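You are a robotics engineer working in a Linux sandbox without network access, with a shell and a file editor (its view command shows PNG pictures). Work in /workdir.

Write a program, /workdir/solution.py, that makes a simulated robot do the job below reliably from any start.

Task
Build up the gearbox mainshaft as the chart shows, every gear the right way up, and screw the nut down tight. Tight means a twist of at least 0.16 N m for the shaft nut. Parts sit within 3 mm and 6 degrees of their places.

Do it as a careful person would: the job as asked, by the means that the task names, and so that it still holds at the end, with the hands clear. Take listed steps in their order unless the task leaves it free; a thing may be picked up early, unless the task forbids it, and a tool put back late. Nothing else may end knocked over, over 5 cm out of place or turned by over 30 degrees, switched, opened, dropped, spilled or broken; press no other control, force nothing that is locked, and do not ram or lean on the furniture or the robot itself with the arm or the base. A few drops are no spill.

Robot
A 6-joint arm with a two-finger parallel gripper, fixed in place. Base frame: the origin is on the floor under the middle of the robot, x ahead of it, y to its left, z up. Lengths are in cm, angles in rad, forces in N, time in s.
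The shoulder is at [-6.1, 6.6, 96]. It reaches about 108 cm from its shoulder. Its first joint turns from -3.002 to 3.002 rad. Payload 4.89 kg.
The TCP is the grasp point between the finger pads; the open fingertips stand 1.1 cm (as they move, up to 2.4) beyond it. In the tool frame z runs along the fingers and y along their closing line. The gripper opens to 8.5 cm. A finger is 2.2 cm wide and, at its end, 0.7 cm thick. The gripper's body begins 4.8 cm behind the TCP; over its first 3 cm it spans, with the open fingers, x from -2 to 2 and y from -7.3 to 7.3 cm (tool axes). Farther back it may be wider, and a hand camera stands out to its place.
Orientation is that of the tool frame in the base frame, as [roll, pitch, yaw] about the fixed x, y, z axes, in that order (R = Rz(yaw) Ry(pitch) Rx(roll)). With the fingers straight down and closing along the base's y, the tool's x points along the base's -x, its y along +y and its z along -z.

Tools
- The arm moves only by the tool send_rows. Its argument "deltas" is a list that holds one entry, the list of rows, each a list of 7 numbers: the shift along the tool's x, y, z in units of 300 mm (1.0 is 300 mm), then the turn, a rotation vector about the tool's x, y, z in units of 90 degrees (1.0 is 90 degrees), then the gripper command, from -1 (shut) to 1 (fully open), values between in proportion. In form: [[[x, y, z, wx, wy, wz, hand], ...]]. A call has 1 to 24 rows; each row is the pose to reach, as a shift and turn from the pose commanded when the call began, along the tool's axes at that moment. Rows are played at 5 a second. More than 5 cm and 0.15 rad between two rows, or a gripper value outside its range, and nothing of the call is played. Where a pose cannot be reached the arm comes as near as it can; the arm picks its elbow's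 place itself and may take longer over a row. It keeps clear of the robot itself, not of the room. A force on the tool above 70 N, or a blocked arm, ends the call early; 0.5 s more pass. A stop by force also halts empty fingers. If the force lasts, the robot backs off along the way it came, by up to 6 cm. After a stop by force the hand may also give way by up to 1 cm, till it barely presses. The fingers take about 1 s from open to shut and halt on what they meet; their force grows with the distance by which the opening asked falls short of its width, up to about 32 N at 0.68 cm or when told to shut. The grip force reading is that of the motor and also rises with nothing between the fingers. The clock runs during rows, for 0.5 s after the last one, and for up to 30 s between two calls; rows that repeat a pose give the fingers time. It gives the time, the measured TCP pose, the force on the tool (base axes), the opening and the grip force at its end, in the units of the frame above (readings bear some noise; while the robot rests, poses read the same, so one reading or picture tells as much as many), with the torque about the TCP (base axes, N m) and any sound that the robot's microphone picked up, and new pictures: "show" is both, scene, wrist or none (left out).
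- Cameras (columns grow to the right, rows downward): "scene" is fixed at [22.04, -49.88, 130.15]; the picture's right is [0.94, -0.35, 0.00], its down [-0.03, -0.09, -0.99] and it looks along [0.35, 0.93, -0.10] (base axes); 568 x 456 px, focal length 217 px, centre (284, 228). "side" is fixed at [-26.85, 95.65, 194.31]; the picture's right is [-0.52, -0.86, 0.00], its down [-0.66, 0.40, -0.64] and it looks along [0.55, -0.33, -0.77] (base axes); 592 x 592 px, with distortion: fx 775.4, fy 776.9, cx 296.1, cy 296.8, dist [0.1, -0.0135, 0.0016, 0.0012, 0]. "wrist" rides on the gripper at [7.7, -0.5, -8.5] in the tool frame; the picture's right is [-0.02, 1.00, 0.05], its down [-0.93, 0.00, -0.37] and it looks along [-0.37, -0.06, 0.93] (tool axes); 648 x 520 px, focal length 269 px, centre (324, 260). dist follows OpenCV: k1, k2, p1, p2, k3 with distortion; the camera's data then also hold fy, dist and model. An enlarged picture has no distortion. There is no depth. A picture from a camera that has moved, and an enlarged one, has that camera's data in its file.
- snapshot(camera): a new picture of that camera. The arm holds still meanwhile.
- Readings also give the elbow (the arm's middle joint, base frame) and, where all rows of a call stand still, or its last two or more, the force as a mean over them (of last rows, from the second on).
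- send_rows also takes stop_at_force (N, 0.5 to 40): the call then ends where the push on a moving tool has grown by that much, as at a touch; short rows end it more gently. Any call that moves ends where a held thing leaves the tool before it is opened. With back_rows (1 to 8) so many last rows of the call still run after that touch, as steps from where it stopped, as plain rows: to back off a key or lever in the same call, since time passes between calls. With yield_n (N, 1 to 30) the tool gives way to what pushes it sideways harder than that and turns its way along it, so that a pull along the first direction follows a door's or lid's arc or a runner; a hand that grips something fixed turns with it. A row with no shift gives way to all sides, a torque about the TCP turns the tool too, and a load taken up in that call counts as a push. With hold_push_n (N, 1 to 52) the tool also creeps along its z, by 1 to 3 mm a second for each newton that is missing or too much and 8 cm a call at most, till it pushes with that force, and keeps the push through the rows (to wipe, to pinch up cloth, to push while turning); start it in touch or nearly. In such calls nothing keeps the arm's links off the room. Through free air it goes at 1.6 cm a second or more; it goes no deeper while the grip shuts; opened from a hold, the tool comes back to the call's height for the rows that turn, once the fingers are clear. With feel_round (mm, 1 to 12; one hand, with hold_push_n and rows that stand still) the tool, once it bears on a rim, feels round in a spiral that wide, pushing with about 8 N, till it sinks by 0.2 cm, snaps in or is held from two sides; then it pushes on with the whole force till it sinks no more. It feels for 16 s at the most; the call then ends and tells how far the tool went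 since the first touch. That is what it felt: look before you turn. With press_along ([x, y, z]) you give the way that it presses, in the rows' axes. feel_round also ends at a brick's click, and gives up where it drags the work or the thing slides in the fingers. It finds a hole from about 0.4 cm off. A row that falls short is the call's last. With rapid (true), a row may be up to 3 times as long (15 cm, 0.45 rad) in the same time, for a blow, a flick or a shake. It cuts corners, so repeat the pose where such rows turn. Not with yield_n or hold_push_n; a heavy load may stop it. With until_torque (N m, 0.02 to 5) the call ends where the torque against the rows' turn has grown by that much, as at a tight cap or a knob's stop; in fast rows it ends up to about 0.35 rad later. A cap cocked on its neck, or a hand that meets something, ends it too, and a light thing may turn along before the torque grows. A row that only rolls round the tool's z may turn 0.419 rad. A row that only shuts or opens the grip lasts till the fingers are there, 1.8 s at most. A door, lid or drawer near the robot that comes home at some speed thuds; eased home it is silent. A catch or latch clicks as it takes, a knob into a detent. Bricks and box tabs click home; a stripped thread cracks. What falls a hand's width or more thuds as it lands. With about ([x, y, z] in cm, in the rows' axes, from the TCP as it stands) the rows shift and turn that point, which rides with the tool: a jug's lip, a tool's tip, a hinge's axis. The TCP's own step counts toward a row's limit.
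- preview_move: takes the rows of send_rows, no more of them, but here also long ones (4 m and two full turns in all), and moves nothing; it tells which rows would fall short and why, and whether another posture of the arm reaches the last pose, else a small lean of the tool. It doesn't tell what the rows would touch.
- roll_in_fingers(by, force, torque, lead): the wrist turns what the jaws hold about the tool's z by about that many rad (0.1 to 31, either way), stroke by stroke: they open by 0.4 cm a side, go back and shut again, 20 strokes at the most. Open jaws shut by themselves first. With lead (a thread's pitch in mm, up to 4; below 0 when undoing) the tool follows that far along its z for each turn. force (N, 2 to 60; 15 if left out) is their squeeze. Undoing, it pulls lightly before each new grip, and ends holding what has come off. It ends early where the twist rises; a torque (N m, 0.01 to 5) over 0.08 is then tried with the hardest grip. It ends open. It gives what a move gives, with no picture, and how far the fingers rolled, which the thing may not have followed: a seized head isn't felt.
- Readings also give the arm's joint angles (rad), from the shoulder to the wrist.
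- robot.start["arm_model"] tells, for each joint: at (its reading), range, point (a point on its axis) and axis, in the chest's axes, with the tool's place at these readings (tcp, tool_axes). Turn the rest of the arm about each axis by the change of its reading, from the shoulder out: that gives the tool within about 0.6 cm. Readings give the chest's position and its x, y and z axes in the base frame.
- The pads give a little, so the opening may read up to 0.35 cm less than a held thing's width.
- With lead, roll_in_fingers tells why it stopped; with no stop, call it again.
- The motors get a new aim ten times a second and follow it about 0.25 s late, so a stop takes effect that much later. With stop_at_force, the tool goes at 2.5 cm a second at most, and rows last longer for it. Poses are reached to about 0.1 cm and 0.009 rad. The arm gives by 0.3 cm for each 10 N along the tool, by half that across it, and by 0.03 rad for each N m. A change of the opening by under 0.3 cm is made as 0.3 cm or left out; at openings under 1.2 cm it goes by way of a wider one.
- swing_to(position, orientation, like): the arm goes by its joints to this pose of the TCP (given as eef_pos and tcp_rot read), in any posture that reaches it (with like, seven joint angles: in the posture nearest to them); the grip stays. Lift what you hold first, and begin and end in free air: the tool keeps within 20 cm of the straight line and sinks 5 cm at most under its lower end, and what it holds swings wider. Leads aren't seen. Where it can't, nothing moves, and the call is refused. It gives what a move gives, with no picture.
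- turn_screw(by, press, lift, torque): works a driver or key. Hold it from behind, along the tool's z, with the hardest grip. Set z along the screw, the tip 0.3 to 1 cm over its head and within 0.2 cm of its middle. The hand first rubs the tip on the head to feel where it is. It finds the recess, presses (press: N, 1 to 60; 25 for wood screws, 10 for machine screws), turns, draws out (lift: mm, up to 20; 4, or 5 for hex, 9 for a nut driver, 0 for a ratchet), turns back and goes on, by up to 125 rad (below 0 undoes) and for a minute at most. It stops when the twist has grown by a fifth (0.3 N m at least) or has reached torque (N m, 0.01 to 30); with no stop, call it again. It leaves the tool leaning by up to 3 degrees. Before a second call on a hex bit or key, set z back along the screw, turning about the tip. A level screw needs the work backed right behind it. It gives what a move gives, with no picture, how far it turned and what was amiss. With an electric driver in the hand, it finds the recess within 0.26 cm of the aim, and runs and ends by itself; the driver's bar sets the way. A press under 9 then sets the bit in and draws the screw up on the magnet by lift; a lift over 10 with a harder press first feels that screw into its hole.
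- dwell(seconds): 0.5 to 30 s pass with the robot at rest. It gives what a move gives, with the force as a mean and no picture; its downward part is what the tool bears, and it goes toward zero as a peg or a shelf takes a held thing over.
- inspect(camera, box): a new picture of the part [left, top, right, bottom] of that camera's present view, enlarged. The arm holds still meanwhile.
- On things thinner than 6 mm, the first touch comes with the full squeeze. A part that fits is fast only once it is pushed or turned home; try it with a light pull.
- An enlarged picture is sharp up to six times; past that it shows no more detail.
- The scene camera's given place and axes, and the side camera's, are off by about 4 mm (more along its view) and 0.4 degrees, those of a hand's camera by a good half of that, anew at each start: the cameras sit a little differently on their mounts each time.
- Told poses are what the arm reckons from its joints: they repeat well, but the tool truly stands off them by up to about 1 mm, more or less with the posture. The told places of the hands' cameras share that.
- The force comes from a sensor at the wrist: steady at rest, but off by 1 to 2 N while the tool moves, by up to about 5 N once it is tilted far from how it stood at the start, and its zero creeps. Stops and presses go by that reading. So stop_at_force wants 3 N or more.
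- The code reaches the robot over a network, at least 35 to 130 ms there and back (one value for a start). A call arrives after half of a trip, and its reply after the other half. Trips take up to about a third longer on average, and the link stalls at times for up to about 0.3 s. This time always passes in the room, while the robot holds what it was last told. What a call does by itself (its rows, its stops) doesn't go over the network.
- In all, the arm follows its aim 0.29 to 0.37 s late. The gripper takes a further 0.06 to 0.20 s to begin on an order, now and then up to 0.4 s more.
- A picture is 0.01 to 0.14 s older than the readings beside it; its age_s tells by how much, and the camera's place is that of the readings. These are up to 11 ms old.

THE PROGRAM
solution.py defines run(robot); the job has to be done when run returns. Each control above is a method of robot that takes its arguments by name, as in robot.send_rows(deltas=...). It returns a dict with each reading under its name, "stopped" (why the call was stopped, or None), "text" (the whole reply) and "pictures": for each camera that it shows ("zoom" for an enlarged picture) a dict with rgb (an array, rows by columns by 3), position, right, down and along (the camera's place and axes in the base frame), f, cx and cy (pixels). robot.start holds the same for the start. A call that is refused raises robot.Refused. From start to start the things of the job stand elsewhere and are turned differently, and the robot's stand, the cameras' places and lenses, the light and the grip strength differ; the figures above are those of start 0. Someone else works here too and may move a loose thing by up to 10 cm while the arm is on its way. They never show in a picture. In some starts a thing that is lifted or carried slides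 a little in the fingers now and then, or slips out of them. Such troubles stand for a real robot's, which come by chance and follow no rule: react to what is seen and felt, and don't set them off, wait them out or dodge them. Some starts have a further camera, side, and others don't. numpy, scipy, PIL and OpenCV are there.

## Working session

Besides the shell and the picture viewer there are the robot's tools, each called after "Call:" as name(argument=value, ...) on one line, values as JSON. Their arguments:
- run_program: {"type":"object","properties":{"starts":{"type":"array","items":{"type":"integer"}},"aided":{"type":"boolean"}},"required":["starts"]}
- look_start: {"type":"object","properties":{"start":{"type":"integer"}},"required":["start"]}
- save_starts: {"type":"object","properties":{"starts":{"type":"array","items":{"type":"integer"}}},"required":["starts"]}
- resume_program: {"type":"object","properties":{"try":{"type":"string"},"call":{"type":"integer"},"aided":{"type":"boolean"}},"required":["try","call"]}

Start 0 reads:
clock: 0.0
eef_pos: [13.5, 41.52, 122.97]
tcp_rot: [-3.14, 0.0, -3.14]
contact_force: [0.0, 0.0, 0.0]
wrist_torque: [0.0, 0.0, 0.0]
gripper_width: 8.51
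grasp_force: 0.1
joint angles: [1.07, -0.188, 0.0, 1.517, 1.325, 1.573, 1.068]
elbow: [1.61, -6.62, 137.68]
chest position: [-0.0, 0.01, 96.01]
chest axes: [[1.0, -0.0001, 0.0], [0.0001, 1.0, 0.0], [0.0, 0.0, 1.0]]
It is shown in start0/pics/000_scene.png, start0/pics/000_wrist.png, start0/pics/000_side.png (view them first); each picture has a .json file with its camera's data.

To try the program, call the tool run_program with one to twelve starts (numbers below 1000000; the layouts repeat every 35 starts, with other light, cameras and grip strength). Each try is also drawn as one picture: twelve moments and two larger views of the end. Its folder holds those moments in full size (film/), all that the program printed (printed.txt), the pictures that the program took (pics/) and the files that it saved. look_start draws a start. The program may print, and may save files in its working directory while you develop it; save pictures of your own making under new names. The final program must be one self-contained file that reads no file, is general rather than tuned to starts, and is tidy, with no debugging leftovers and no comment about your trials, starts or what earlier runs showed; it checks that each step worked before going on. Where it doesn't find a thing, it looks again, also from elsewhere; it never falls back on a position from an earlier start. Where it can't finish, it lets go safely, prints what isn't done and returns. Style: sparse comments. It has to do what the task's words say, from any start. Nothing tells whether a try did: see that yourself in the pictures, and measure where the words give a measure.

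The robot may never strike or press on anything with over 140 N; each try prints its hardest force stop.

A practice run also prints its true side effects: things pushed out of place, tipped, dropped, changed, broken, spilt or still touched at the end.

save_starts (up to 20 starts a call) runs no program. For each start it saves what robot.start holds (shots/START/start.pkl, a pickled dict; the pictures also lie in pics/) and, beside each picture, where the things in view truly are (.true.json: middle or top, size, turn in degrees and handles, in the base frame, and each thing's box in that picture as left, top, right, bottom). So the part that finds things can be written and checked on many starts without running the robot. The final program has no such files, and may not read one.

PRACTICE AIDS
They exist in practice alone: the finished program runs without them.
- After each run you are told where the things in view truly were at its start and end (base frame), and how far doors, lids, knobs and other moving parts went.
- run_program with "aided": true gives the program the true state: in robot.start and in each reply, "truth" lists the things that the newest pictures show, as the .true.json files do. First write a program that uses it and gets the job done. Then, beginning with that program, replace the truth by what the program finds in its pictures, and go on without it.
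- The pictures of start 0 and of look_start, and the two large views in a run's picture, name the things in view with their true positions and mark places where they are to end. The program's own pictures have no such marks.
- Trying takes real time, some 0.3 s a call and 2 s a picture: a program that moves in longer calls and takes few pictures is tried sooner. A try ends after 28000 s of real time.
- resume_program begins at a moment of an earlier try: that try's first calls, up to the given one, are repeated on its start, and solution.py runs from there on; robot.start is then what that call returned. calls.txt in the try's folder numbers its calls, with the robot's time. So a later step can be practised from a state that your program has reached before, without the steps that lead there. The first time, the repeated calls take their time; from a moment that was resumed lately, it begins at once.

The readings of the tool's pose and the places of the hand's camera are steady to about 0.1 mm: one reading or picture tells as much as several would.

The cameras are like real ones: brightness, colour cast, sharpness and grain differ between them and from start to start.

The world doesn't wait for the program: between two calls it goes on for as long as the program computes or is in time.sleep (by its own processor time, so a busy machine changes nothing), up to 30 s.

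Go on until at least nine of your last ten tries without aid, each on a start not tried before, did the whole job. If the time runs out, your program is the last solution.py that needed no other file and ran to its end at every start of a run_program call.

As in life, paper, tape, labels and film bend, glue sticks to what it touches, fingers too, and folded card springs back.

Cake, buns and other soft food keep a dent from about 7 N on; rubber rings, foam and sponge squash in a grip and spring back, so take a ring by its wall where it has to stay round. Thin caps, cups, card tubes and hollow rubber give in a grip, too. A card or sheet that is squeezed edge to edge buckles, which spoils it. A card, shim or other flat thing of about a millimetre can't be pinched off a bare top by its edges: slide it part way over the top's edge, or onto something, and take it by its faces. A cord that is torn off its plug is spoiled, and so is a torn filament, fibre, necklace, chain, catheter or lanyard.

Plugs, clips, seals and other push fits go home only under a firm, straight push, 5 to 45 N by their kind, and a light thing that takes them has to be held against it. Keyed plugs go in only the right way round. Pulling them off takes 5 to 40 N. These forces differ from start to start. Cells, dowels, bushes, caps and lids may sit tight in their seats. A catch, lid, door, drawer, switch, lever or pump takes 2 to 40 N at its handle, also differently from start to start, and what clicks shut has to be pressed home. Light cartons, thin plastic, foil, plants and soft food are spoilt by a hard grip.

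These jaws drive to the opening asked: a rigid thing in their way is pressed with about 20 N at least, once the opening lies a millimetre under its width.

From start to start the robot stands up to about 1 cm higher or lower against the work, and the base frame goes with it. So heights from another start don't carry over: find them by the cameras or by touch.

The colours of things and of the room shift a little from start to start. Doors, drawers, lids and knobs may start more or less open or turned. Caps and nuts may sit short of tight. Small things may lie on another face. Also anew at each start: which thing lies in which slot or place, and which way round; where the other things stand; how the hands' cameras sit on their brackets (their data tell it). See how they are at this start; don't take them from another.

```bash
cd /workdir; ls -laR . | head -50; cat start0/pics/*.json; nproc; free -g; python3 -c "import cv2, scipy, numpy; print(cv2.__version__, scipy.__version__, numpy.__version__)"
```

```text
.:
total 16
drwxr-xr-x  4 agent agent 4096 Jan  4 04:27 .
drwxr-xr-x 22 root  root  4096 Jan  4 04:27 ..
drwxr-xr-x  2 agent agent 4096 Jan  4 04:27 pics
drwxr-xr-x  3 agent agent 4096 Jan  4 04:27 start0

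./pics:
total 8
drwxr-xr-x 2 agent agent 4096 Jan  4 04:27 .
drwxr-xr-x 4 agent agent 4096 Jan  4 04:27 ..

./start0:
total 12
drwxr-xr-x 3 agent agent 4096 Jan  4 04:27 .
drwxr-xr-x 4 agent agent 4096 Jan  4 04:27 ..
drwxr-xr-x 2 agent agent 4096 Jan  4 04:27 pics

./start0/pics:
total 1452
drwxr-xr-x 2 agent agent   4096 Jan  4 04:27 .
drwxr-xr-x 3 agent agent   4096 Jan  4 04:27 ..
-rw-r--r-- 1 agent agent    196 Jan  1  1970 000_scene.json
-rw-r--r-- 1 agent agent 464153 Jan  1  1970 000_scene.png
-rw-r--r-- 1 agent agent    272 Jan  1  1970 000_side.json
-rw-r--r-- 1 agent agent 509658 Jan  1  1970 000_side.png
-rw-r--r-- 1 agent agent    194 Jan  1  1970 000_wrist.json
-rw-r--r-- 1 agent agent 485177 Jan  1  1970 000_wrist.png
{"position": [22.04, -49.88, 130.15], "right": [0.9374, -0.3482, 0.0], "down": [-0.0347, -0.0933, -0.995], "along": [0.3464, 0.9328, -0.0995], "f": 216.9, "cx": 284.0, "cy": 228.0, "age_s": 0.102}{"position": [-26.85, 95.65, 194.31], "right": [-0.5153, -0.857, 0.0], "down": [-0.6598, 0.3968, -0.6381], "along": [0.5469, -0.3289, -0.7699], "f": 775.4, "cx": 296.1, "cy": 296.8, "fy": 776.9, "dist": [0.1, -0.0135, 0.0016, 0.0012, 0], "model": "radial", "age_s": 0.109}{"position": [5.79, 41.11, 131.43], "right": [0.0208, 0.9984, -0.0521], "down": [0.9288, 0.0001, 0.3706], "along": [0.37, -0.0561, -0.9274], "f": 268.6, "cx": 324.0, "cy": 260.0, "age_s": 0.114}2
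               total        used        free      shared  buff/cache   available
Mem:               3           0           3           0           0           3
Swap:              0           0           0
4.12.0 1.16.1 2.3.5
```

View /workdir/start0/pics/000_scene.png

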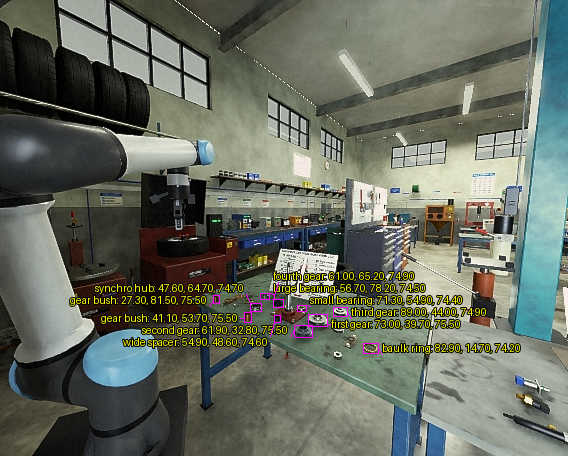

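View /workdir/start0/pics/000_wrist.png

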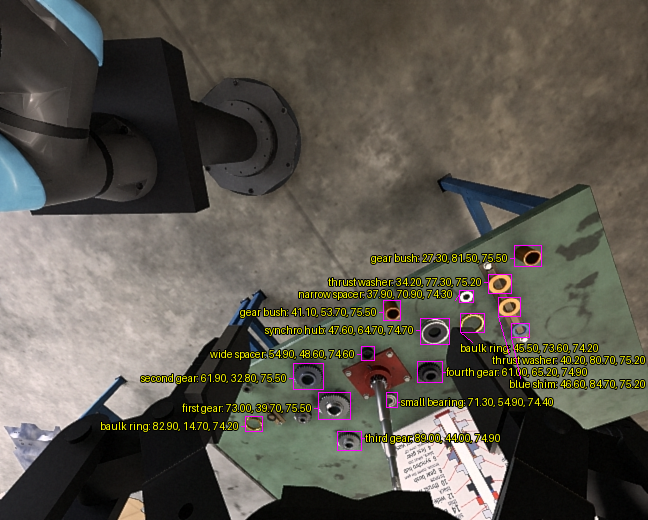

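View /workdir/start0/pics/000_side.png

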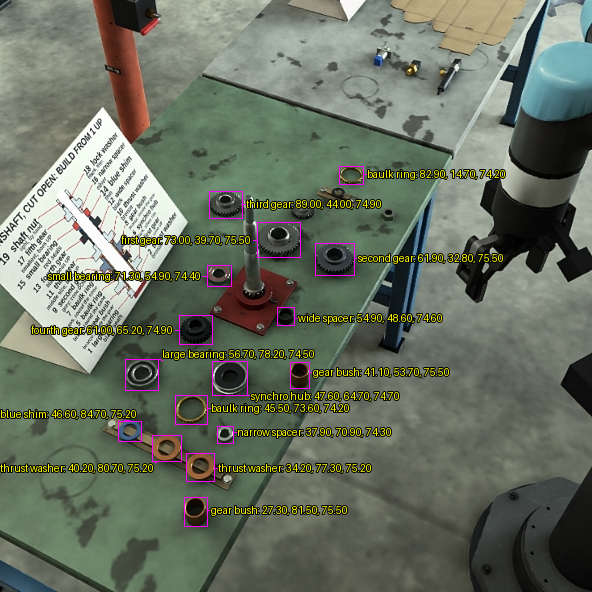

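Call:
save_starts(starts=[0,1,2,3,4,5,6,7,8,9,10,11,12,13,14,15,16,17,18,19])

```text
shots/0: start.pkl, pics/000_scene.true.json, pics/000_wrist.true.json, pics/000_side.true.json
shots/1: start.pkl, pics/000_scene.true.json, pics/000_wrist.true.json, pics/000_side.true.json
shots/2: start.pkl, pics/000_scene.true.json, pics/000_wrist.true.json, pics/000_side.true.json
shots/3: start.pkl, pics/000_scene.true.json, pics/000_wrist.true.json, pics/000_side.true.json
shots/4: start.pkl, pics/000_scene.true.json, pics/000_wrist.true.json, pics/000_side.true.json
shots/5: start.pkl, pics/000_scene.true.json, pics/000_wrist.true.json, pics/000_side.true.json
shots/6: start.pkl, pics/000_scene.true.json, pics/000_wrist.true.json, pics/000_side.true.json
shots/7: start.pkl, pics/000_scene.true.json, pics/000_wrist.true.json, pics/000_side.true.json
shots/8: start.pkl, pics/000_scene.true.json, pics/000_wrist.true.json, pics/000_side.true.json
shots/9: start.pkl, pics/000_scene.true.json, pics/000_wrist.true.json, pics/000_side.true.json
shots/10: start.pkl, pics/000_scene.true.json, pics/000_wrist.true.json, pics/000_side.true.json
shots/11: start.pkl, pics/000_scene.true.json, pics/000_wrist.true.json, pics/000_side.true.json
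shots/12: start.pkl, pics/000_scene.true.json, pics/000_wrist.true.json, pics/000_side.true.json
shots/13: start.pkl, pics/000_scene.true.json, pics/000_wrist.true.json, pics/000_side.true.json
shots/14: start.pkl, pics/000_scene.true.json, pics/000_wrist.true.json, pics/000_side.true.json
shots/15: start.pkl, pics/000_scene.true.json, pics/000_wrist.true.json, pics/000_side.true.json
shots/16: start.pkl, pics/000_scene.true.json, pics/000_wrist.true.json, pics/000_side.true.json
shots/17: start.pkl, pics/000_scene.true.json, pics/000_wrist.true.json, pics/000_side.true.json
shots/18: start.pkl, pics/000_scene.true.json, pics/000_wrist.true.json, pics/000_side.true.json
shots/19: start.pkl, pics/000_scene.true.json, pics/000_wrist.true.json, pics/000_side.true.json
```

```bash
cd /workdir; ls -R shots | head -40; cat shots/0/pics/*side.true.json
```

```text
shots:
0
1
10
11
12
13
14
15
16
17
18
19
2
3
4
5
6
7
8
9

shots/0:
pics
start.pkl

shots/0/pics:
000_scene.json
000_scene.png
000_scene.true.json
000_side.json
000_side.png
000_side.true.json
000_wrist.json
000_wrist.png
000_wrist.true.json

shots/1:
pics
start.pkl
{"time_s": 0.0, "things": [{"name": "large bearing", "centre": [56.7, 78.2, 74.5], "size": [5.8, 5.8, 1.4], "yaw": 152.0, "tilt": 0, "foot_top_z": [73.8, 75.2], "box": [125, 359, 158, 390]}, {"name": "thrust washer", "centre": [34.2, 77.3, 75.2], "size": [4.8, 4.8, 0.4], "yaw": -57.0, "tilt": 0, "foot_top_z": [75.0, 75.4], "box": [186, 453, 214, 481]}, {"name": "gear bush", "centre": [27.3, 81.5, 75.5], "size": [3.4, 3.4, 3.4], "yaw": 81.0, "tilt": 0, "foot_top_z": [73.8, 77.2], "box": [184, 497, 207, 526]}, {"name": "first gear", "centre": [73.0, 39.7, 75.5], "size": [9.1, 9.1, 3.4], "yaw": 160.0, "tilt": 0, "foot_top_z": [73.8, 77.2], "box": [257, 222,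 300, 257]}, {"name": "baulk ring", "centre": [45.5, 73.6, 74.2], "size": [5.3, 5.3, 0.8], "yaw": 172.0, "tilt": 0, "foot_top_z": [73.8, 74.6], "box": [175, 395, 207, 424]}, {"name": "synchro hub", "centre": [47.6, 64.7, 74.7], "size": [6.4, 6.4, 1.8], "yaw": 61.0, "tilt": 0, "foot_top_z": [73.8, 75.6], "box": [212, 361, 247, 395]}, {"name": "baulk ring", "centre": [82.9, 14.7, 74.2], "size": [5.3, 5.3, 0.8], "yaw": -127.0, "tilt": 0, "foot_top_z": [73.8, 74.6], "box": [339, 166, 363, 184]}, {"name": "gear bush", "centre": [41.1, 53.7, 75.5], "size": [3.4, 3.4, 3.4], "yaw": 118.0, "tilt": 0, "foot_top_z": [73.8, 77.2], "box": [290, 362, 309, 388]}, {"name": "second gear", "centre": [61.9, 32.8, 75.5], "size": [7.9, 7.9, 3.4], "yaw": -18.0, "tilt": 0, "foot_top_z": [73.8, 77.2], "box": [315, 243, 354, 275]}, {"name": "thrust washer", "centre": [40.2, 80.7, 75.2], "size": [4.8, 4.8, 0.4], "yaw": -58.0, "tilt": 0, "foot_top_z": [75.0, 75.4], "box": [152, 435, 181, 461]}, {"name": "third gear", "centre": [89.0, 44.0, 74.9], "size": [7.1, 7.1, 2.2], "yaw": -29.0, "tilt": 0, "foot_top_z": [73.8, 76.0], "box": [209, 191, 242, 218]}, {"name": "wide spacer", "centre": [54.9, 48.6, 74.6], "size": [3.2, 3.2, 1.6], "yaw": -105.0, "tilt": 0, "foot_top_z": [73.8, 75.4], "box": [277, 307, 294, 325]}, {"name": "fourth gear", "centre": [61.0, 65.2, 74.9], "size": [6.1, 6.1, 2.2], "yaw": 138.0, "tilt": 0, "foot_top_z": [73.8, 76.0], "box": [179, 315, 212, 344]}, {"name": "blue shim", "centre": [46.6, 84.7, 75.2], "size": [3.8, 3.8, 0.4], "yaw": -58.0, "tilt": 0, "foot_top_z": [75.0, 75.4], "box": [118, 421, 141, 441]}, {"name": "small bearing", "centre": [71.3, 54.9, 74.4], "size": [4.7, 4.7, 1.2], "yaw": 164.0, "tilt": 0, "foot_top_z": [73.8, 75.0], "box": [207, 265, 231, 286]}, {"name":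 "narrow spacer", "centre": [37.9, 70.9, 74.3], "size": [2.8, 2.8, 1.0], "yaw": -58.0, "tilt": 0, "foot_top_z": [73.8, 74.8], "box": [217, 426, 233, 443]}]}
```

Call:
save_starts(starts=[20,21,22,23,24,25,26,27,28,29,30,31,32,33,34])

```text
shots/20: start.pkl, pics/000_scene.true.json, pics/000_wrist.true.json, pics/000_side.true.json
shots/21: start.pkl, pics/000_scene.true.json, pics/000_wrist.true.json, pics/000_side.true.json
shots/22: start.pkl, pics/000_scene.true.json, pics/000_wrist.true.json, pics/000_side.true.json
shots/23: start.pkl, pics/000_scene.true.json, pics/000_wrist.true.json, pics/000_side.true.json
shots/24: start.pkl, pics/000_scene.true.json, pics/000_wrist.true.json, pics/000_side.true.json
shots/25: start.pkl, pics/000_scene.true.json, pics/000_wrist.true.json, pics/000_side.true.json
shots/26: start.pkl, pics/000_scene.true.json, pics/000_wrist.true.json, pics/000_side.true.json
shots/27: start.pkl, pics/000_scene.true.json, pics/000_wrist.true.json, pics/000_side.true.json
shots/28: start.pkl, pics/000_scene.true.json, pics/000_wrist.true.json, pics/000_side.true.json
shots/29: start.pkl, pics/000_scene.true.json, pics/000_wrist.true.json, pics/000_side.true.json
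shots/30: start.pkl, pics/000_scene.true.json, pics/000_wrist.true.json, pics/000_side.true.json
shots/31: start.pkl, pics/000_scene.true.json, pics/000_wrist.true.json, pics/000_side.true.json
shots/32: start.pkl, pics/000_scene.true.json, pics/000_wrist.true.json, pics/000_side.true.json
shots/33: start.pkl, pics/000_scene.true.json, pics/000_wrist.true.json, pics/000_side.true.json
shots/34: start.pkl, pics/000_scene.true.json, pics/000_wrist.true.json, pics/000_side.true.json
```

```bash
cd /workdir; python3 -c "
import pickle,json,numpy as np
d=pickle.load(open('shots/0/start.pkl','rb'))
for k,v in d.items():
    if k=='pictures':
        for c,p in v.items(): print(c,{a:(b if a!='rgb' else b.shape) for a,b in p.items()})
    else: print(k,repr(v))
for s in range(20):
    d=pickle.load(open(f'shots/{s}/start.pkl','rb'))
    print(s,d['eef_pos'],d['tcp_rot'],list(d['pictures']),[ (p['rgb'].shape,p['f']) for p in d['pictures'].values()])
"
python3 -c "
import json,glob
for s in range(20):
    T={}
    for f in glob.glob(f'shots/{s}/pics/*.true.json'):
        for t in json.load(open(f))['things']:
            T[(t['name'],tuple(t['centre']))]=t
    print('---',s,len(T))
    if s<4:
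      for k,t in sorted(T.items()): print({a:b for a,b in t.items() if a!='box'})
"
```

```text
stopped None
text 'clock: 0.0\neef_pos: [13.5, 41.52, 122.97]\ntcp_rot: [-3.14, 0.0, -3.14]\ncontact_force: [0.0, 0.0, 0.0]\nwrist_torque: [0.0, 0.0, 0.0]\ngripper_width: 8.51\ngrasp_force: 0.1\njoint angles: [1.07, -0.188, 0.0, 1.517, 1.325, 1.573, 1.068]\nelbow: [1.61, -6.62, 137.68]\nchest position: [-0.0, 0.01, 96.01]\nchest axes: [[1.0, -0.0001, 0.0], [0.0001, 1.0, 0.0], [0.0, 0.0, 1.0]]'
clock 0.0
eef_pos [13.5, 41.52, 122.97]
tcp_rot [-3.14, 0.0, -3.14]
contact_force [0.0, 0.0, 0.0]
wrist_torque [0.0, 0.0, 0.0]
gripper_width 8.51
grasp_force 0.1
joint angles [1.07, -0.188, 0.0, 1.517, 1.325, 1.573, 1.068]
elbow [1.61, -6.62, 137.68]
chest position [-0.0, 0.01, 96.01]
chest axes [[1.0, -0.0001, 0.0], [0.0001, 1.0, 0.0], [0.0, 0.0, 1.0]]
scene {'position': array([ 22.04, -49.88, 130.15]), 'right': array([ 0.9374, -0.3482,  0.    ]), 'down': array([-0.0347, -0.0933, -0.995 ]), 'along': array([ 0.3464,  0.9328, -0.0995]), 'f': 216.9, 'cx': 284.0, 'cy': 228.0, 'age_s': 0.102, 'rgb': (456, 568, 3)}
wrist {'position': array([  5.79,  41.11, 131.43]), 'right': array([ 0.0208,  0.9984, -0.0521]), 'down': array([9.288e-01, 1.000e-04, 3.706e-01]), 'along': array([ 0.37  , -0.0561, -0.9274]), 'f': 268.6, 'cx': 324.0, 'cy': 260.0, 'age_s': 0.114, 'rgb': (520, 648, 3)}
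side {'position': array([-26.85,  95.65, 194.31]), 'right': array([-0.5153, -0.857 ,  0.    ]), 'down': array([-0.6598,  0.3968, -0.6381]), 'along': array([ 0.5469, -0.3289, -0.7699]), 'f': 775.4, 'cx': 296.1, 'cy': 296.8, 'fy': 776.9, 'dist': array([ 0.1   , -0.0135,  0.0016,  0.0012,  0.    ]), 'model': 'radial', 'age_s': 0.109, 'rgb': (592, 592, 3)}
arm_model {'at': [1.06954, -0.18832, 0.0, 1.51599, 1.32523, 1.57167, 1.06797], 'range': [[-2.96706, 2.96706], [-1.65806, 1.95477], [0.0, 0.0], [0.03491, 2.86234], [-1.15192, 4.76475], [-2.96706, 2.96706], [-3.05433, 3.05433]], 'point': [[6.0, 0.0, 0.0], [-6.1, 6.63, 0.0], [-6.1, 6.63, 0.0], [1.56, -6.64, 41.75], [19.84, 26.73, 51.19], [8.71, 32.83, 51.19], [13.51, 41.57, 41.16]], 'axis': [[0.0, 0.0, 1.0], [-0.877, 0.4805, 0.0], [0.0, 0.0, 0.0], [-0.877, 0.4805, 0.0], [0.877, -0.4805, 0.0], [-0.4805, -0.877, 0.0025], [-0.0004, -0.0026, -1.0]], 'slides': [False, False, False, False, False, False, False], 'tcp': [13.5, 41.54, 26.96], 'tool_axes': [[-1.0, -0.0016, 0.0004], [-0.0016, 1.0, -0.0026], [-0.0004, -0.0026, -1.0]]}
0 [13.5, 41.52, 122.97] [-3.14, 0.0, -3.14] ['scene', 'wrist', 'side'] [((456, 568, 3), 216.9), ((520, 648, 3), 268.6), ((592, 592, 3), 775.4)]
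1 [50.52, 16.19, 122.29] [-3.141, 0.0, -3.141] ['scene', 'wrist', 'side'] [((456, 568, 3), 242.5), ((520, 648, 3), 271.4), ((592, 592, 3), 806.9)]
2 [53.86, 27.66, 114.8] [-3.141, 0.0, 3.141] ['scene', 'wrist', 'side'] [((456, 568, 3), 190.3), ((520, 648, 3), 220.1), ((592, 592, 3), 770.0)]
3 [25.16, 48.22, 116.74] [-3.141, 0.0, -3.141] ['scene', 'wrist', 'side'] [((456, 568, 3), 215.9), ((520, 648, 3), 223.4), ((592, 592, 3), 666.4)]
4 [43.66, 18.56, 118.71] [3.14, -0.002, 3.141] ['scene', 'wrist', 'side'] [((456, 568, 3), 190.3), ((520, 648, 3), 257.0), ((592, 592, 3), 717.4)]
5 [11.46, 41.83, 124.46] [-3.14, 0.0, 3.14] ['scene', 'wrist', 'side'] [((456, 568, 3), 259.0), ((520, 648, 3), 238.1), ((592, 592, 3), 798.9)]
6 [50.73, 2.8, 124.54] [3.141, 0.0, -3.14] ['scene', 'wrist', 'side'] [((456, 568, 3), 254.8), ((520, 648, 3), 240.4), ((592, 592, 3), 598.9)]
7 [36.47, 33.9, 122.45] [-3.142, 0.0, -3.141] ['scene', 'wrist', 'side'] [((456, 568, 3), 190.3), ((520, 648, 3), 229.0), ((592, 592, 3), 798.9)]
8 [28.11, 36.72, 122.21] [-3.142, 0.0, -3.142] ['scene', 'wrist', 'side'] [((456, 568, 3), 281.2), ((520, 648, 3), 241.9), ((592, 592, 3), 578.9)]
9 [55.47, 7.94, 119.54] [-3.141, 0.0, -3.14] ['scene', 'wrist', 'side'] [((456, 568, 3), 232.7), ((520, 648, 3), 252.2), ((592, 592, 3), 798.9)]
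10 [1.22, 53.56, 118.14] [3.141, -0.002, -3.14] ['scene', 'wrist', 'side'] [((456, 568, 3), 190.3), ((520, 648, 3), 270.5), ((592, 592, 3), 520.2)]
11 [16.04, 42.8, 120.23] [-3.141, -0.002, 3.14] ['scene', 'wrist', 'side'] [((456, 568, 3), 281.5), ((520, 648, 3), 261.8), ((592, 592, 3), 823.1)]
12 [45.49, 15.97, 121.46] [3.14, 0.002, 3.142] ['scene', 'wrist', 'side'] [((456, 568, 3), 219.2), ((520, 648, 3), 215.2), ((592, 592, 3), 512.8)]
13 [46.75, 8.32, 123.72] [3.142, 0.002, -3.14] ['scene', 'wrist', 'side'] [((456, 568, 3), 241.2), ((520, 648, 3), 214.4), ((592, 592, 3), 815.0)]
14 [31.88, 35.1, 124.77] [3.141, 0.0, 3.141] ['scene', 'wrist', 'side'] [((456, 568, 3), 237.6), ((520, 648, 3), 244.2), ((592, 592, 3), 607.6)]
15 [-13.58, 45.47, 123.31] [-3.142, 0.0, 3.141] ['scene', 'wrist', 'side'] [((456, 568, 3), 190.3), ((520, 648, 3), 233.3), ((592, 592, 3), 588.6)]
16 [45.24, -16.89, 125.62] [3.141, 0.0, 3.14] ['scene', 'wrist', 'side'] [((456, 568, 3), 190.3), ((520, 648, 3), 257.1), ((592, 592, 3), 611.0)]
17 [50.01, 29.09, 116.71] [3.14, 0.002, -3.141] ['scene', 'wrist', 'side'] [((456, 568, 3), 245.3), ((520, 648, 3), 239.8), ((592, 592, 3), 815.0)]
18 [23.04, 41.43, 122.03] [3.141, 0.0, 3.142] ['scene', 'wrist', 'side'] [((456, 568, 3), 191.4), ((520, 648, 3), 262.7), ((592, 592, 3), 754.2)]
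19 [43.37, 35.82, 120.71] [3.14, 0.0, 3.138] ['scene', 'wrist', 'side'] [((456, 568, 3), 231.0), ((520, 648, 3), 269.7), ((592, 592, 3), 798.9)]
--- 0 16
{'name': 'baulk ring', 'centre': [45.5, 73.6, 74.2], 'size': [5.3, 5.3, 0.8], 'yaw': 172.0, 'tilt': 0, 'foot_top_z': [73.8, 74.6]}
{'name': 'baulk ring', 'centre': [82.9, 14.7, 74.2], 'size': [5.3, 5.3, 0.8], 'yaw': -127.0, 'tilt': 0, 'foot_top_z': [73.8, 74.6]}
{'name': 'blue shim', 'centre': [46.6, 84.7, 75.2], 'size': [3.8, 3.8, 0.4], 'yaw': -58.0, 'tilt': 0, 'foot_top_z': [75.0, 75.4]}
{'name': 'first gear', 'centre': [73.0, 39.7, 75.5], 'size': [9.1, 9.1, 3.4], 'yaw': 160.0, 'tilt': 0, 'foot_top_z': [73.8, 77.2]}
{'name': 'fourth gear', 'centre': [61.0, 65.2, 74.9], 'size': [6.1, 6.1, 2.2], 'yaw': 138.0, 'tilt': 0, 'foot_top_z': [73.8, 76.0]}
{'name': 'gear bush', 'centre': [27.3, 81.5, 75.5], 'size': [3.4, 3.4, 3.4], 'yaw': 81.0, 'tilt': 0, 'foot_top_z': [73.8, 77.2]}
{'name': 'gear bush', 'centre': [41.1, 53.7, 75.5], 'size': [3.4, 3.4, 3.4], 'yaw': 118.0, 'tilt': 0, 'foot_top_z': [73.8, 77.2]}
{'name': 'large bearing', 'centre': [56.7, 78.2, 74.5], 'size': [5.8, 5.8, 1.4], 'yaw': 152.0, 'tilt': 0, 'foot_top_z': [73.8, 75.2]}
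{'name': 'narrow spacer', 'centre': [37.9, 70.9, 74.3], 'size': [2.8, 2.8, 1.0], 'yaw': -58.0, 'tilt': 0, 'foot_top_z': [73.8, 74.8]}
{'name': 'second gear', 'centre': [61.9, 32.8, 75.5], 'size': [7.9, 7.9, 3.4], 'yaw': -18.0, 'tilt': 0, 'foot_top_z': [73.8, 77.2]}
{'name': 'small bearing', 'centre': [71.3, 54.9, 74.4], 'size': [4.7, 4.7, 1.2], 'yaw': 164.0, 'tilt': 0, 'foot_top_z': [73.8, 75.0]}
{'name': 'synchro hub', 'centre': [47.6, 64.7, 74.7], 'size': [6.4, 6.4, 1.8], 'yaw': 61.0, 'tilt': 0, 'foot_top_z': [73.8, 75.6]}
{'name': 'third gear', 'centre': [89.0, 44.0, 74.9], 'size': [7.1, 7.1, 2.2], 'yaw': -29.0, 'tilt': 0, 'foot_top_z': [73.8, 76.0]}
{'name': 'thrust washer', 'centre': [34.2, 77.3, 75.2], 'size': [4.8, 4.8, 0.4], 'yaw': -57.0, 'tilt': 0, 'foot_top_z': [75.0, 75.4]}
{'name': 'thrust washer', 'centre': [40.2, 80.7, 75.2], 'size': [4.8, 4.8, 0.4], 'yaw': -58.0, 'tilt': 0, 'foot_top_z': [75.0, 75.4]}
{'name': 'wide spacer', 'centre': [54.9, 48.6, 74.6], 'size': [3.2, 3.2, 1.6], 'yaw': -105.0, 'tilt': 0, 'foot_top_z': [73.8, 75.4]}
--- 1 16
{'name': 'baulk ring', 'centre': [81.3, 21.1, 74.4], 'size': [5.3, 5.3, 0.8], 'yaw': 114.0, 'tilt': 0, 'foot_top_z': [74.0, 74.8]}
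{'name': 'baulk ring', 'centre': [85.5, -26.0, 74.4], 'size': [5.3, 5.3, 0.8], 'yaw': 64.0, 'tilt': 0, 'foot_top_z': [74.0, 74.8]}
{'name': 'blue shim', 'centre': [53.9, 41.6, 75.4], 'size': [3.8, 3.8, 0.4], 'yaw': -53.0, 'tilt': 0, 'foot_top_z': [75.2, 75.6]}
{'name': 'first gear', 'centre': [55.5, 22.5, 75.7], 'size': [9.1, 9.1, 3.4], 'yaw': -31.0, 'tilt': 0, 'foot_top_z': [74.0, 77.3]}
{'name': 'fourth gear', 'centre': [62.6, -1.5, 75.1], 'size': [6.1, 6.1, 2.2], 'yaw': -57.0, 'tilt': 0, 'foot_top_z': [74.0, 76.2]}
{'name': 'gear bush', 'centre': [48.3, 29.2, 75.7], 'size': [3.4, 3.4, 3.4], 'yaw': -139.0, 'tilt': 0, 'foot_top_z': [74.0, 77.4]}
{'name': 'gear bush', 'centre': [97.4, -6.4, 75.7], 'size': [3.4, 3.4, 3.4], 'yaw': 145.0, 'tilt': 0, 'foot_top_z': [74.0, 77.4]}
{'name': 'large bearing', 'centre': [83.9, -15.5, 74.7], 'size': [5.8, 5.8, 1.4], 'yaw': 95.0, 'tilt': 0, 'foot_top_z': [74.0, 75.4]}
{'name': 'narrow spacer', 'centre': [76.9, 30.0, 74.5], 'size': [2.8, 2.8, 1.0], 'yaw': 137.0, 'tilt': 0, 'foot_top_z': [74.0, 75.0]}
{'name': 'second gear', 'centre': [77.3, -0.2, 75.7], 'size': [7.9, 7.9, 3.4], 'yaw': 22.0, 'tilt': 0, 'foot_top_z': [74.0, 77.3]}
{'name': 'small bearing', 'centre': [94.4, -24.9, 74.6], 'size': [4.7, 4.7, 1.2], 'yaw': -147.0, 'tilt': 0, 'foot_top_z': [74.0, 75.2]}
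{'name': 'synchro hub', 'centre': [90.8, 11.4, 74.9], 'size': [6.4, 6.4, 1.8], 'yaw': 19.0, 'tilt': 0, 'foot_top_z': [74.0, 75.8]}
{'name': 'third gear', 'centre': [64.3, 28.9, 75.1], 'size': [7.1, 7.1, 2.2], 'yaw': -174.0, 'tilt': 0, 'foot_top_z': [74.0, 76.2]}
{'name': 'thrust washer', 'centre': [41.6, 32.2, 75.4], 'size': [4.8, 4.8, 0.4], 'yaw': -53.0, 'tilt': 0, 'foot_top_z': [75.2, 75.6]}
{'name': 'thrust washer', 'centre': [47.4, 36.6, 75.4], 'size': [4.8, 4.8, 0.4], 'yaw': -46.0, 'tilt': 0, 'foot_top_z': [75.2, 75.6]}
{'name': 'wide spacer', 'centre': [73.5, -12.2, 74.8], 'size': [3.2, 3.2, 1.6], 'yaw': -7.0, 'tilt': 0, 'foot_top_z': [74.0, 75.6]}
--- 2 16
{'name': 'baulk ring', 'centre': [48.0, 93.9, 73.9], 'size': [5.3, 5.3, 0.8], 'yaw': -160.0, 'tilt': 0, 'foot_top_z': [73.5, 74.3]}
{'name': 'baulk ring', 'centre': [64.9, 19.0, 73.9], 'size': [5.3, 5.3, 0.8], 'yaw': 175.0, 'tilt': 0, 'foot_top_z': [73.5, 74.3]}
{'name': 'blue shim', 'centre': [46.0, 83.1, 74.9], 'size': [3.8, 3.8, 0.4], 'yaw': -51.0, 'tilt': 0, 'foot_top_z': [74.7, 75.1]}
{'name': 'first gear', 'centre': [71.8, 24.9, 75.2], 'size': [9.1, 9.1, 3.4], 'yaw': -47.0, 'tilt': 0, 'foot_top_z': [73.5, 76.9]}
{'name': 'fourth gear', 'centre': [41.2, 63.0, 74.6], 'size': [6.1, 6.1, 2.2], 'yaw': -117.0, 'tilt': 0, 'foot_top_z': [73.5, 75.7]}
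{'name': 'gear bush', 'centre': [33.7, 91.7, 75.2], 'size': [3.4, 3.4, 3.4], 'yaw': 141.0, 'tilt': 0, 'foot_top_z': [73.5, 76.9]}
{'name': 'gear bush', 'centre': [65.8, 64.7, 75.2], 'size': [3.4, 3.4, 3.4], 'yaw': 25.0, 'tilt': 0, 'foot_top_z': [73.5, 76.9]}
{'name': 'large bearing', 'centre': [89.8, 44.4, 74.2], 'size': [5.8, 5.8, 1.4], 'yaw': -162.0, 'tilt': 0, 'foot_top_z': [73.5, 74.9]}
{'name': 'narrow spacer', 'centre': [51.1, 49.0, 74.0], 'size': [2.8, 2.8, 1.0], 'yaw': 33.0, 'tilt': 0, 'foot_top_z': [73.5, 74.5]}
{'name': 'second gear', 'centre': [68.4, 35.1, 75.2], 'size': [7.9, 7.9, 3.4], 'yaw': 148.0, 'tilt': 0, 'foot_top_z': [73.5, 76.9]}
{'name': 'small bearing', 'centre': [78.8, 46.5, 74.1], 'size': [4.7, 4.7, 1.2], 'yaw': -60.0, 'tilt': 0, 'foot_top_z': [73.5, 74.7]}
{'name': 'synchro hub', 'centre': [56.4, 63.5, 74.4], 'size': [6.4, 6.4, 1.8], 'yaw': -81.0, 'tilt': 0, 'foot_top_z': [73.5, 75.3]}
{'name': 'third gear', 'centre': [46.9, 74.0, 74.6], 'size': [7.1, 7.1, 2.2], 'yaw': -74.0, 'tilt': 0, 'foot_top_z': [73.5, 75.7]}
{'name': 'thrust washer', 'centre': [34.7, 76.8, 74.9], 'size': [4.8, 4.8, 0.4], 'yaw': -60.0, 'tilt': 0, 'foot_top_z': [74.7, 75.1]}
{'name': 'thrust washer', 'centre': [40.3, 79.9, 74.9], 'size': [4.8, 4.8, 0.4], 'yaw': -60.0, 'tilt': 0, 'foot_top_z': [74.7, 75.1]}
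{'name': 'wide spacer', 'centre': [60.7, 25.6, 74.3], 'size': [3.2, 3.2, 1.6], 'yaw': -135.0, 'tilt': 0, 'foot_top_z': [73.5, 75.1]}
--- 3 16
{'name': 'baulk ring', 'centre': [35.2, 78.3, 74.1], 'size': [5.3, 5.3, 0.8], 'yaw': -147.0, 'tilt': 0, 'foot_top_z': [73.7, 74.5]}
{'name': 'baulk ring', 'centre': [52.2, 38.4, 74.1], 'size': [5.3, 5.3, 0.8], 'yaw': 75.0, 'tilt': 0, 'foot_top_z': [73.7, 74.5]}
{'name': 'blue shim', 'centre': [18.8, 94.3, 75.1], 'size': [3.8, 3.8, 0.4], 'yaw': -66.0, 'tilt': 5, 'foot_top_z': [74.6, 75.5]}
{'name': 'first gear', 'centre': [25.3, 61.4, 75.4], 'size': [9.1, 9.1, 3.4], 'yaw': 178.0, 'tilt': 0, 'foot_top_z': [73.7, 77.1]}
{'name': 'fourth gear', 'centre': [50.6, 57.7, 74.8], 'size': [6.1, 6.1, 2.2], 'yaw': -30.0, 'tilt': 0, 'foot_top_z': [73.7, 75.9]}
{'name': 'gear bush', 'centre': [28.6, 88.7, 75.4], 'size': [3.4, 3.4, 3.4], 'yaw': -152.0, 'tilt': 0, 'foot_top_z': [73.7, 77.1]}
{'name': 'gear bush', 'centre': [56.2, 46.1, 75.4], 'size': [3.4, 3.4, 3.4], 'yaw': 117.0, 'tilt': 0, 'foot_top_z': [73.7, 77.1]}
{'name': 'large bearing', 'centre': [13.5, 69.4, 74.4], 'size': [5.8, 5.8, 1.4], 'yaw': -44.0, 'tilt': 0, 'foot_top_z': [73.7, 75.1]}
{'name': 'narrow spacer', 'centre': [55.0, 21.0, 74.2], 'size': [2.8, 2.8, 1.0], 'yaw': 1.0, 'tilt': 0, 'foot_top_z': [73.7, 74.7]}
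{'name': 'second gear', 'centre': [44.0, 50.3, 75.4], 'size': [7.9, 7.9, 3.4], 'yaw': 177.0, 'tilt': 0, 'foot_top_z': [73.7, 77.1]}
{'name': 'small bearing', 'centre': [34.7, 42.4, 74.3], 'size': [4.7, 4.7, 1.2], 'yaw': 51.0, 'tilt': 0, 'foot_top_z': [73.7, 74.9]}
{'name': 'synchro hub', 'centre': [47.9, 31.2, 74.6], 'size': [6.4, 6.4, 1.8], 'yaw': -18.0, 'tilt': 0, 'foot_top_z': [73.7, 75.5]}
{'name': 'third gear', 'centre': [21.9, 75.3, 74.8], 'size': [7.1, 7.1, 2.2], 'yaw': -23.0, 'tilt': 0, 'foot_top_z': [73.7, 75.9]}
{'name': 'thrust washer', 'centre': [5.3, 82.7, 75.1], 'size': [4.8, 4.8, 0.4], 'yaw': -47.0, 'tilt': 0, 'foot_top_z': [74.9, 75.3]}
{'name': 'thrust washer', 'centre': [11.7, 88.5, 75.1], 'size': [4.8, 4.8, 0.4], 'yaw': -50.0, 'tilt': 0, 'foot_top_z': [74.9, 75.3]}
{'name': 'wide spacer', 'centre': [62.5, 57.2, 74.5], 'size': [3.2, 3.2, 1.6], 'yaw': -4.0, 'tilt': 0, 'foot_top_z': [73.7, 75.3]}
--- 4 16
--- 5 16
--- 6 16
--- 7 16
--- 8 16
--- 9 16
--- 10 16
--- 11 16
--- 12 16
--- 13 16
--- 14 16
--- 15 16
--- 16 16
--- 17 16
--- 18 16
--- 19 16
```

```bash
cd /workdir; cat > solution.py <<'EOF'
import numpy as np, pickle
from scipy.spatial.transform import Rotation as Rot
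from PIL import Image

def Rm(rpy): return Rot.from_euler('xyz', rpy).as_matrix()

def run(robot):
    print(robot.start.get('truth'))
    r = robot.inspect(camera='side', box=[0, 100, 200, 380]); print(r['text']); print(r.keys())
    r = robot.inspect(camera='side', box=[180, 170, 310, 340])
    r = robot.inspect(camera='side', box=[280, 150, 410, 280])
    r = robot.inspect(camera='side', box=[90, 350, 260, 530])
    r = robot.inspect(camera='scene', box=[260, 235, 360, 335])
    print({k:v for k,v in r['pictures']['zoom'].items() if k!='rgb'}, r['pictures']['zoom']['rgb'].shape)
    yaw = np.radians(30)
    R = Rot.from_euler('z', yaw).as_matrix() @ np.diag([-1,1,-1])
    r = robot.swing_to(position=[52, 52, 112], orientation=list(Rot.from_matrix(R).as_euler('xyz')))
    print(r['text'])
    r = robot.snapshot(camera='wrist')
    print(r['text'])
    for box in ([216,173,432,346],[216,300,432,473],[0,100,324,360],[324,100,648,360]):
        r = robot.inspect(camera='wrist', box=box)
        print({k:v for k,v in r['pictures']['zoom'].items() if k!='rgb'}, r['pictures']['zoom']['rgb'].shape)
    print(r.get('truth'))
EOF
```

```text
(no output)
```

Call:
run_program(starts=[0], aided=true)

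```text
start 0: the program ran to its end; ended at 3 s after 11 calls; force stops 0; side effects: none; picture: runs/003_start0/film.png
truly, at the start (base frame, cm): large bearing middle [56.7, 78.2, 74.5], turned 152.0 degrees; thrust washer middle [34.2, 77.3, 75.2], turned -57.0 degrees; gear bush middle [27.3, 81.5, 75.5], turned 81.0 degrees; first gear middle [73.0, 39.7, 75.5], turned 160.0 degrees; baulk ring middle [45.5, 73.6, 74.2], turned 172.0 degrees; synchro hub middle [47.6, 64.7, 74.7], turned 61.0 degrees; baulk ring middle [82.9, 14.7, 74.2], turned -127.0 degrees; gear bush middle [41.1, 53.7, 75.5], turned 118.0 degrees; second gear middle [61.9, 32.8, 75.5], turned -18.0 degrees; thrust washer middle [40.2, 80.7, 75.2], turned -58.0 degrees; third gear middle [89.0, 44.0, 74.9], turned -29.0 degrees; wide spacer middle [54.9, 48.6, 74.6], turned -105.0 degrees; fourth gear middle [61.0, 65.2, 74.9], turned 138.0 degrees; blue shim middle [46.6, 84.7, 75.2], turned -58.0 degrees; small bearing middle [71.3, 54.9, 74.4], turned 164.0 degrees; narrow spacer middle [37.9, 70.9, 74.3], turned -58.0 degrees
truly, at the end (base frame, cm): large bearing middle [56.7, 78.2, 74.5], turned 152.0 degrees; thrust washer middle [34.2, 77.3, 75.2], turned -57.0 degrees; gear bush middle [27.3, 81.5, 75.5], turned 81.0 degrees; first gear middle [73.0, 39.7, 75.5], turned 160.0 degrees; baulk ring middle [45.5, 73.6, 74.2], turned 172.0 degrees; synchro hub middle [47.6, 64.7, 74.7], turned 61.0 degrees; baulk ring middle [82.9, 14.7, 74.2], turned -127.0 degrees; gear bush middle [41.1, 53.7, 75.5], turned 118.0 degrees; second gear middle [61.9, 32.8, 75.5], turned -18.0 degrees; thrust washer middle [40.2, 80.7, 75.2], turned -58.0 degrees; third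 gear middle [89.0, 44.0, 74.9], turned -29.0 degrees; wide spacer middle [54.9, 48.6, 74.6], turned -105.0 degrees; fourth gear middle [61.0, 65.2, 74.9], turned 138.0 degrees; blue shim middle [46.6, 84.7, 75.2], turned -58.0 degrees; small bearing middle [71.3, 54.9, 74.4], turned 164.0 degrees; narrow spacer middle [37.9, 70.9, 74.3], turned -58.0 degrees
4619, 0.3692]), 'along': array([ 0.3464,  0.137 , -0.928 ]), 'f': 537.3, 'cx': 648.0, 'cy': 320.0, 'age_s': 0.107} (520, 648, 3)
{'position': array([ 45.56,  47.74, 120.48]), 'right': array([-0.4795,  0.8761, -0.0498]), 'down': array([0.8063, 0.4623, 0.369 ]), 'along': array([ 0.3464,  0.1367, -0.9281]), 'f': 537.3, 'cx': 0.0, 'cy': 320.0, 'age_s': 0.11} (520, 648, 3)
[{'name': 'large bearing', 'centre': [56.7, 78.2, 74.5], 'size': [5.8, 5.8, 1.4], 'yaw': 152.0, 'tilt': 0, 'foot_top_z': [73.8, 75.2]}, {'name': 'thrust washer', 'centre': [34.2, 77.3, 75.2], 'size': [4.8, 4.8, 0.4], 'yaw': -57.0, 'tilt': 0, 'foot_top_z': [75.0, 75.4]}, {'name': 'gear bush', 'centre': [27.3, 81.5, 75.5], 'size': [3.4, 3.4, 3.4], 'yaw': 81.0, 'tilt': 0, 'foot_top_z': [73.8, 77.2]}, {'name': 'first gear', 'centre': [73.0, 39.7, 75.5], 'size': [9.1, 9.1, 3.4], 'yaw': 160.0, 'tilt': 0, 'foot_top_z': [73.8, 77.2]}, {'name': 'baulk ring', 'centre': [45.5, 73.6, 74.2], 'size': [5.3, 5.3, 0.8], 'yaw': 172.0, 'tilt': 0, 'foot_top_z': [73.8, 74.6]}, {'name': 'synchro hub', 'centre': [47.6, 64.7, 74.7], 'size': [6.4, 6.4, 1.8], 'yaw': 61.0, 'tilt': 0, 'foot_top_z': [73.8, 75.6]}, {'name': 'baulk ring', 'centre': [82.9, 14.7, 74.2], 'size': [5.3, 5.3, 0.8], 'yaw': -127.0, 'tilt': 0, 'foot_top_z': [73.8, 74.6]}, {'name': 'gear bush', 'centre': [41.1, 53.7, 75.5], 'size': [3.4, 3.4, 3.4], 'yaw': 118.0, 'tilt': 0, 'foot_top_z': [73.8, 77.2]}, {'name':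 'second gear', 'centre': [61.9, 32.8, 75.5], 'size': [7.9, 7.9, 3.4], 'yaw': -18.0, 'tilt': 0, 'foot_top_z': [73.8, 77.2]}, {'name': 'thrust washer', 'centre': [40.2, 80.7, 75.2], 'size': [4.8, 4.8, 0.4], 'yaw': -58.0, 'tilt': 0, 'foot_top_z': [75.0, 75.4]}, {'name': 'third gear', 'centre': [89.0, 44.0, 74.9], 'size': [7.1, 7.1, 2.2], 'yaw': -29.0, 'tilt': 0, 'foot_top_z': [73.8, 76.0]}, {'name': 'wide spacer', 'centre': [54.9, 48.6, 74.6], 'size': [3.2, 3.2, 1.6], 'yaw': -105.0, 'tilt': 0, 'foot_top_z': [73.8, 75.4]}, {'name': 'fourth gear', 'centre': [61.0, 65.2, 74.9], 'size': [6.1, 6.1, 2.2], 'yaw': 138.0, 'tilt': 0, 'foot_top_z': [73.8, 76.0]}, {'name': 'blue shim', 'centre': [46.6, 84.7, 75.2], 'size': [3.8, 3.8, 0.4], 'yaw': -58.0, 'tilt': 0, 'foot_top_z': [75.0, 75.4]}, {'name': 'small bearing', 'centre': [71.3, 54.9, 74.4], 'size': [4.7, 4.7, 1.2], 'yaw': 164.0, 'tilt': 0, 'foot_top_z': [73.8, 75.0]}, {'name': 'narrow spacer', 'centre': [37.9, 70.9, 74.3], 'size': [2.8, 2.8, 1.0], 'yaw': -58.0, 'tilt': 0, 'foot_top_z': [73.8, 74.8]}]
```

```bash
cd /workdir; ls runs/003_start0 runs/003_start0/*/; cat runs/003_start0/calls.txt; cut -c1-400 runs/003_start0/printed.txt
```

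```text
runs/003_start0:
calls.txt
film
film.png
pics
printed.txt
solution.py

runs/003_start0/film/:
00_0s.png
01_0s.png
02_0s.png
03_0s.png
04_0s.png
05_0s.png
06_3s.png
07_3s.png
08_3s.png
09_3s.png
10_3s.png
11_3s.png

runs/003_start0/pics/:
000_scene.json
000_scene.png
000_side.json
000_side.png
000_wrist.json
000_wrist.png
001_zoom.json
001_zoom.png
002_zoom.json
002_zoom.png
003_zoom.json
003_zoom.png
004_zoom.json
004_zoom.png
005_zoom.json
005_zoom.png
007_wrist.json
007_wrist.png
008_zoom.json
008_zoom.png
009_zoom.json
009_zoom.png
010_zoom.json
010_zoom.png
011_zoom.json
011_zoom.png
1 0.1 s inspect
2 0.1 s inspect
3 0.2 s inspect
4 0.3 s inspect
5 0.3 s inspect
6 2.3 s swing_to
7 2.4 s snapshot
8 2.4 s inspect
9 2.5 s inspect
10 2.6 s inspect
11 2.6 s inspect
[{'name': 'large bearing', 'centre': [56.7, 78.2, 74.5], 'size': [5.8, 5.8, 1.4], 'yaw': 152.0, 'tilt': 0, 'foot_top_z': [73.8, 75.2]}, {'name': 'thrust washer', 'centre': [34.2, 77.3, 75.2], 'size': [4.8, 4.8, 0.4], 'yaw': -57.0, 'tilt': 0, 'foot_top_z': [75.0, 75.4]}, {'name': 'gear bush', 'centre': [27.3, 81.5, 75.5], 'size': [3.4, 3.4, 3.4], 'yaw': 81.0, 'tilt': 0, 'foot_top_z': [73.8, 77.2]},
2.13 times; it has an f, cx and cy of its own
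dict_keys(['stopped', 'text', '2.13 times; it has an f, cx and cy of its own', 'truth', 'pictures'])
{'position': array([ 22.04, -49.88, 130.15]), 'right': array([ 0.9374, -0.3482,  0.    ]), 'down': array([-0.0347, -0.0933, -0.995 ]), 'along': array([ 0.3464,  0.9328, -0.0995]), 'f': 988.9, 'cx': 165.4, 'cy': -31.9, 'age_s': 0.107} (456, 568, 3)
clock: 2.3
eef_pos: [52.05, 51.94, 111.98]
tcp_rot: [3.14, -0.005, -2.618]
contact_force: [-0.5, -0.2, 0.0]
wrist_torque: [0.03, -0.07, 0.02]
gripper_width: 8.51
grasp_force: 0.0
joint angles: [0.651, 0.466, 0.0, 1.047, 1.508, 1.569, 0.127]
elbow: [20.83, 12.1, 134.0]
chest position: [0.01, 0.01, 96.01]
chest axes: [[1.0, -0.0002, 0.0], [0.0002, 1.0, 0.0], [0.0, 0.0, 1.0]]
taken
{'position': array([ 45.61,  47.72, 120.48]), 'right': array([-0.4793,  0.8763, -0.0491]), 'down': array([0.8069, 0.462 , 0.3684]), 'along': array([ 0.3455,  0.1369, -0.9284]), 'f': 805.9, 'cx': 324.0, 'cy': 261.5, 'age_s': 0.101} (520, 648, 3)
{'position': array([ 45.59,  47.73, 120.48]), 'right': array([-0.4793,  0.8763, -0.0493]), 'down': array([0.8067, 0.462 , 0.3688]), 'along': array([ 0.346 ,  0.1369, -0.9282]), 'f': 805.9, 'cx': 324.0, 'cy': -119.5, 'age_s': 0.104} (520, 648, 3)
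{'position': array([ 45.58,  47.73, 120.48]), 'right': array([-0.4792,  0.8763, -0.0494]), 'down': array([0.8065, 0.4619, 0.3692]), 'along': array([ 0.3464,  0.137 , -0.928 ]), 'f': 537.3, 'cx': 648.0, 'cy': 320.0, 'age_s': 0.107} (520, 648, 3)
{'position': array([ 45.56,  47.74, 120.48]), 'right': array([-0.4795,  0.8761, -0.0498]), 'down': array([0.8063, 0.4623, 0.369 ]), 'along': array([ 0.3464,  0.1367, -0.9281]), 'f': 537.3, 'cx': 0.0, 'cy': 320.0, 'age_s': 0.11} (520, 648, 3)
[{'name': 'large bearing', 'centre': [56.7, 78.2, 74.5], 'size': [5.8, 5.8, 1.4], 'yaw': 152.0, 'tilt': 0, 'foot_top_z': [73.8, 75.2]}, {'name': 'thrust washer', 'centre': [34.2, 77.3, 75.2], 'size': [4.8, 4.8, 0.4], 'yaw': -57.0, 'tilt': 0, 'foot_top_z': [75.0, 75.4]}, {'name': 'gear bush', 'centre': [27.3, 81.5, 75.5], 'size': [3.4, 3.4, 3.4], 'yaw': 81.0, 'tilt': 0, 'foot_top_z': [73.8, 77.2]},
```

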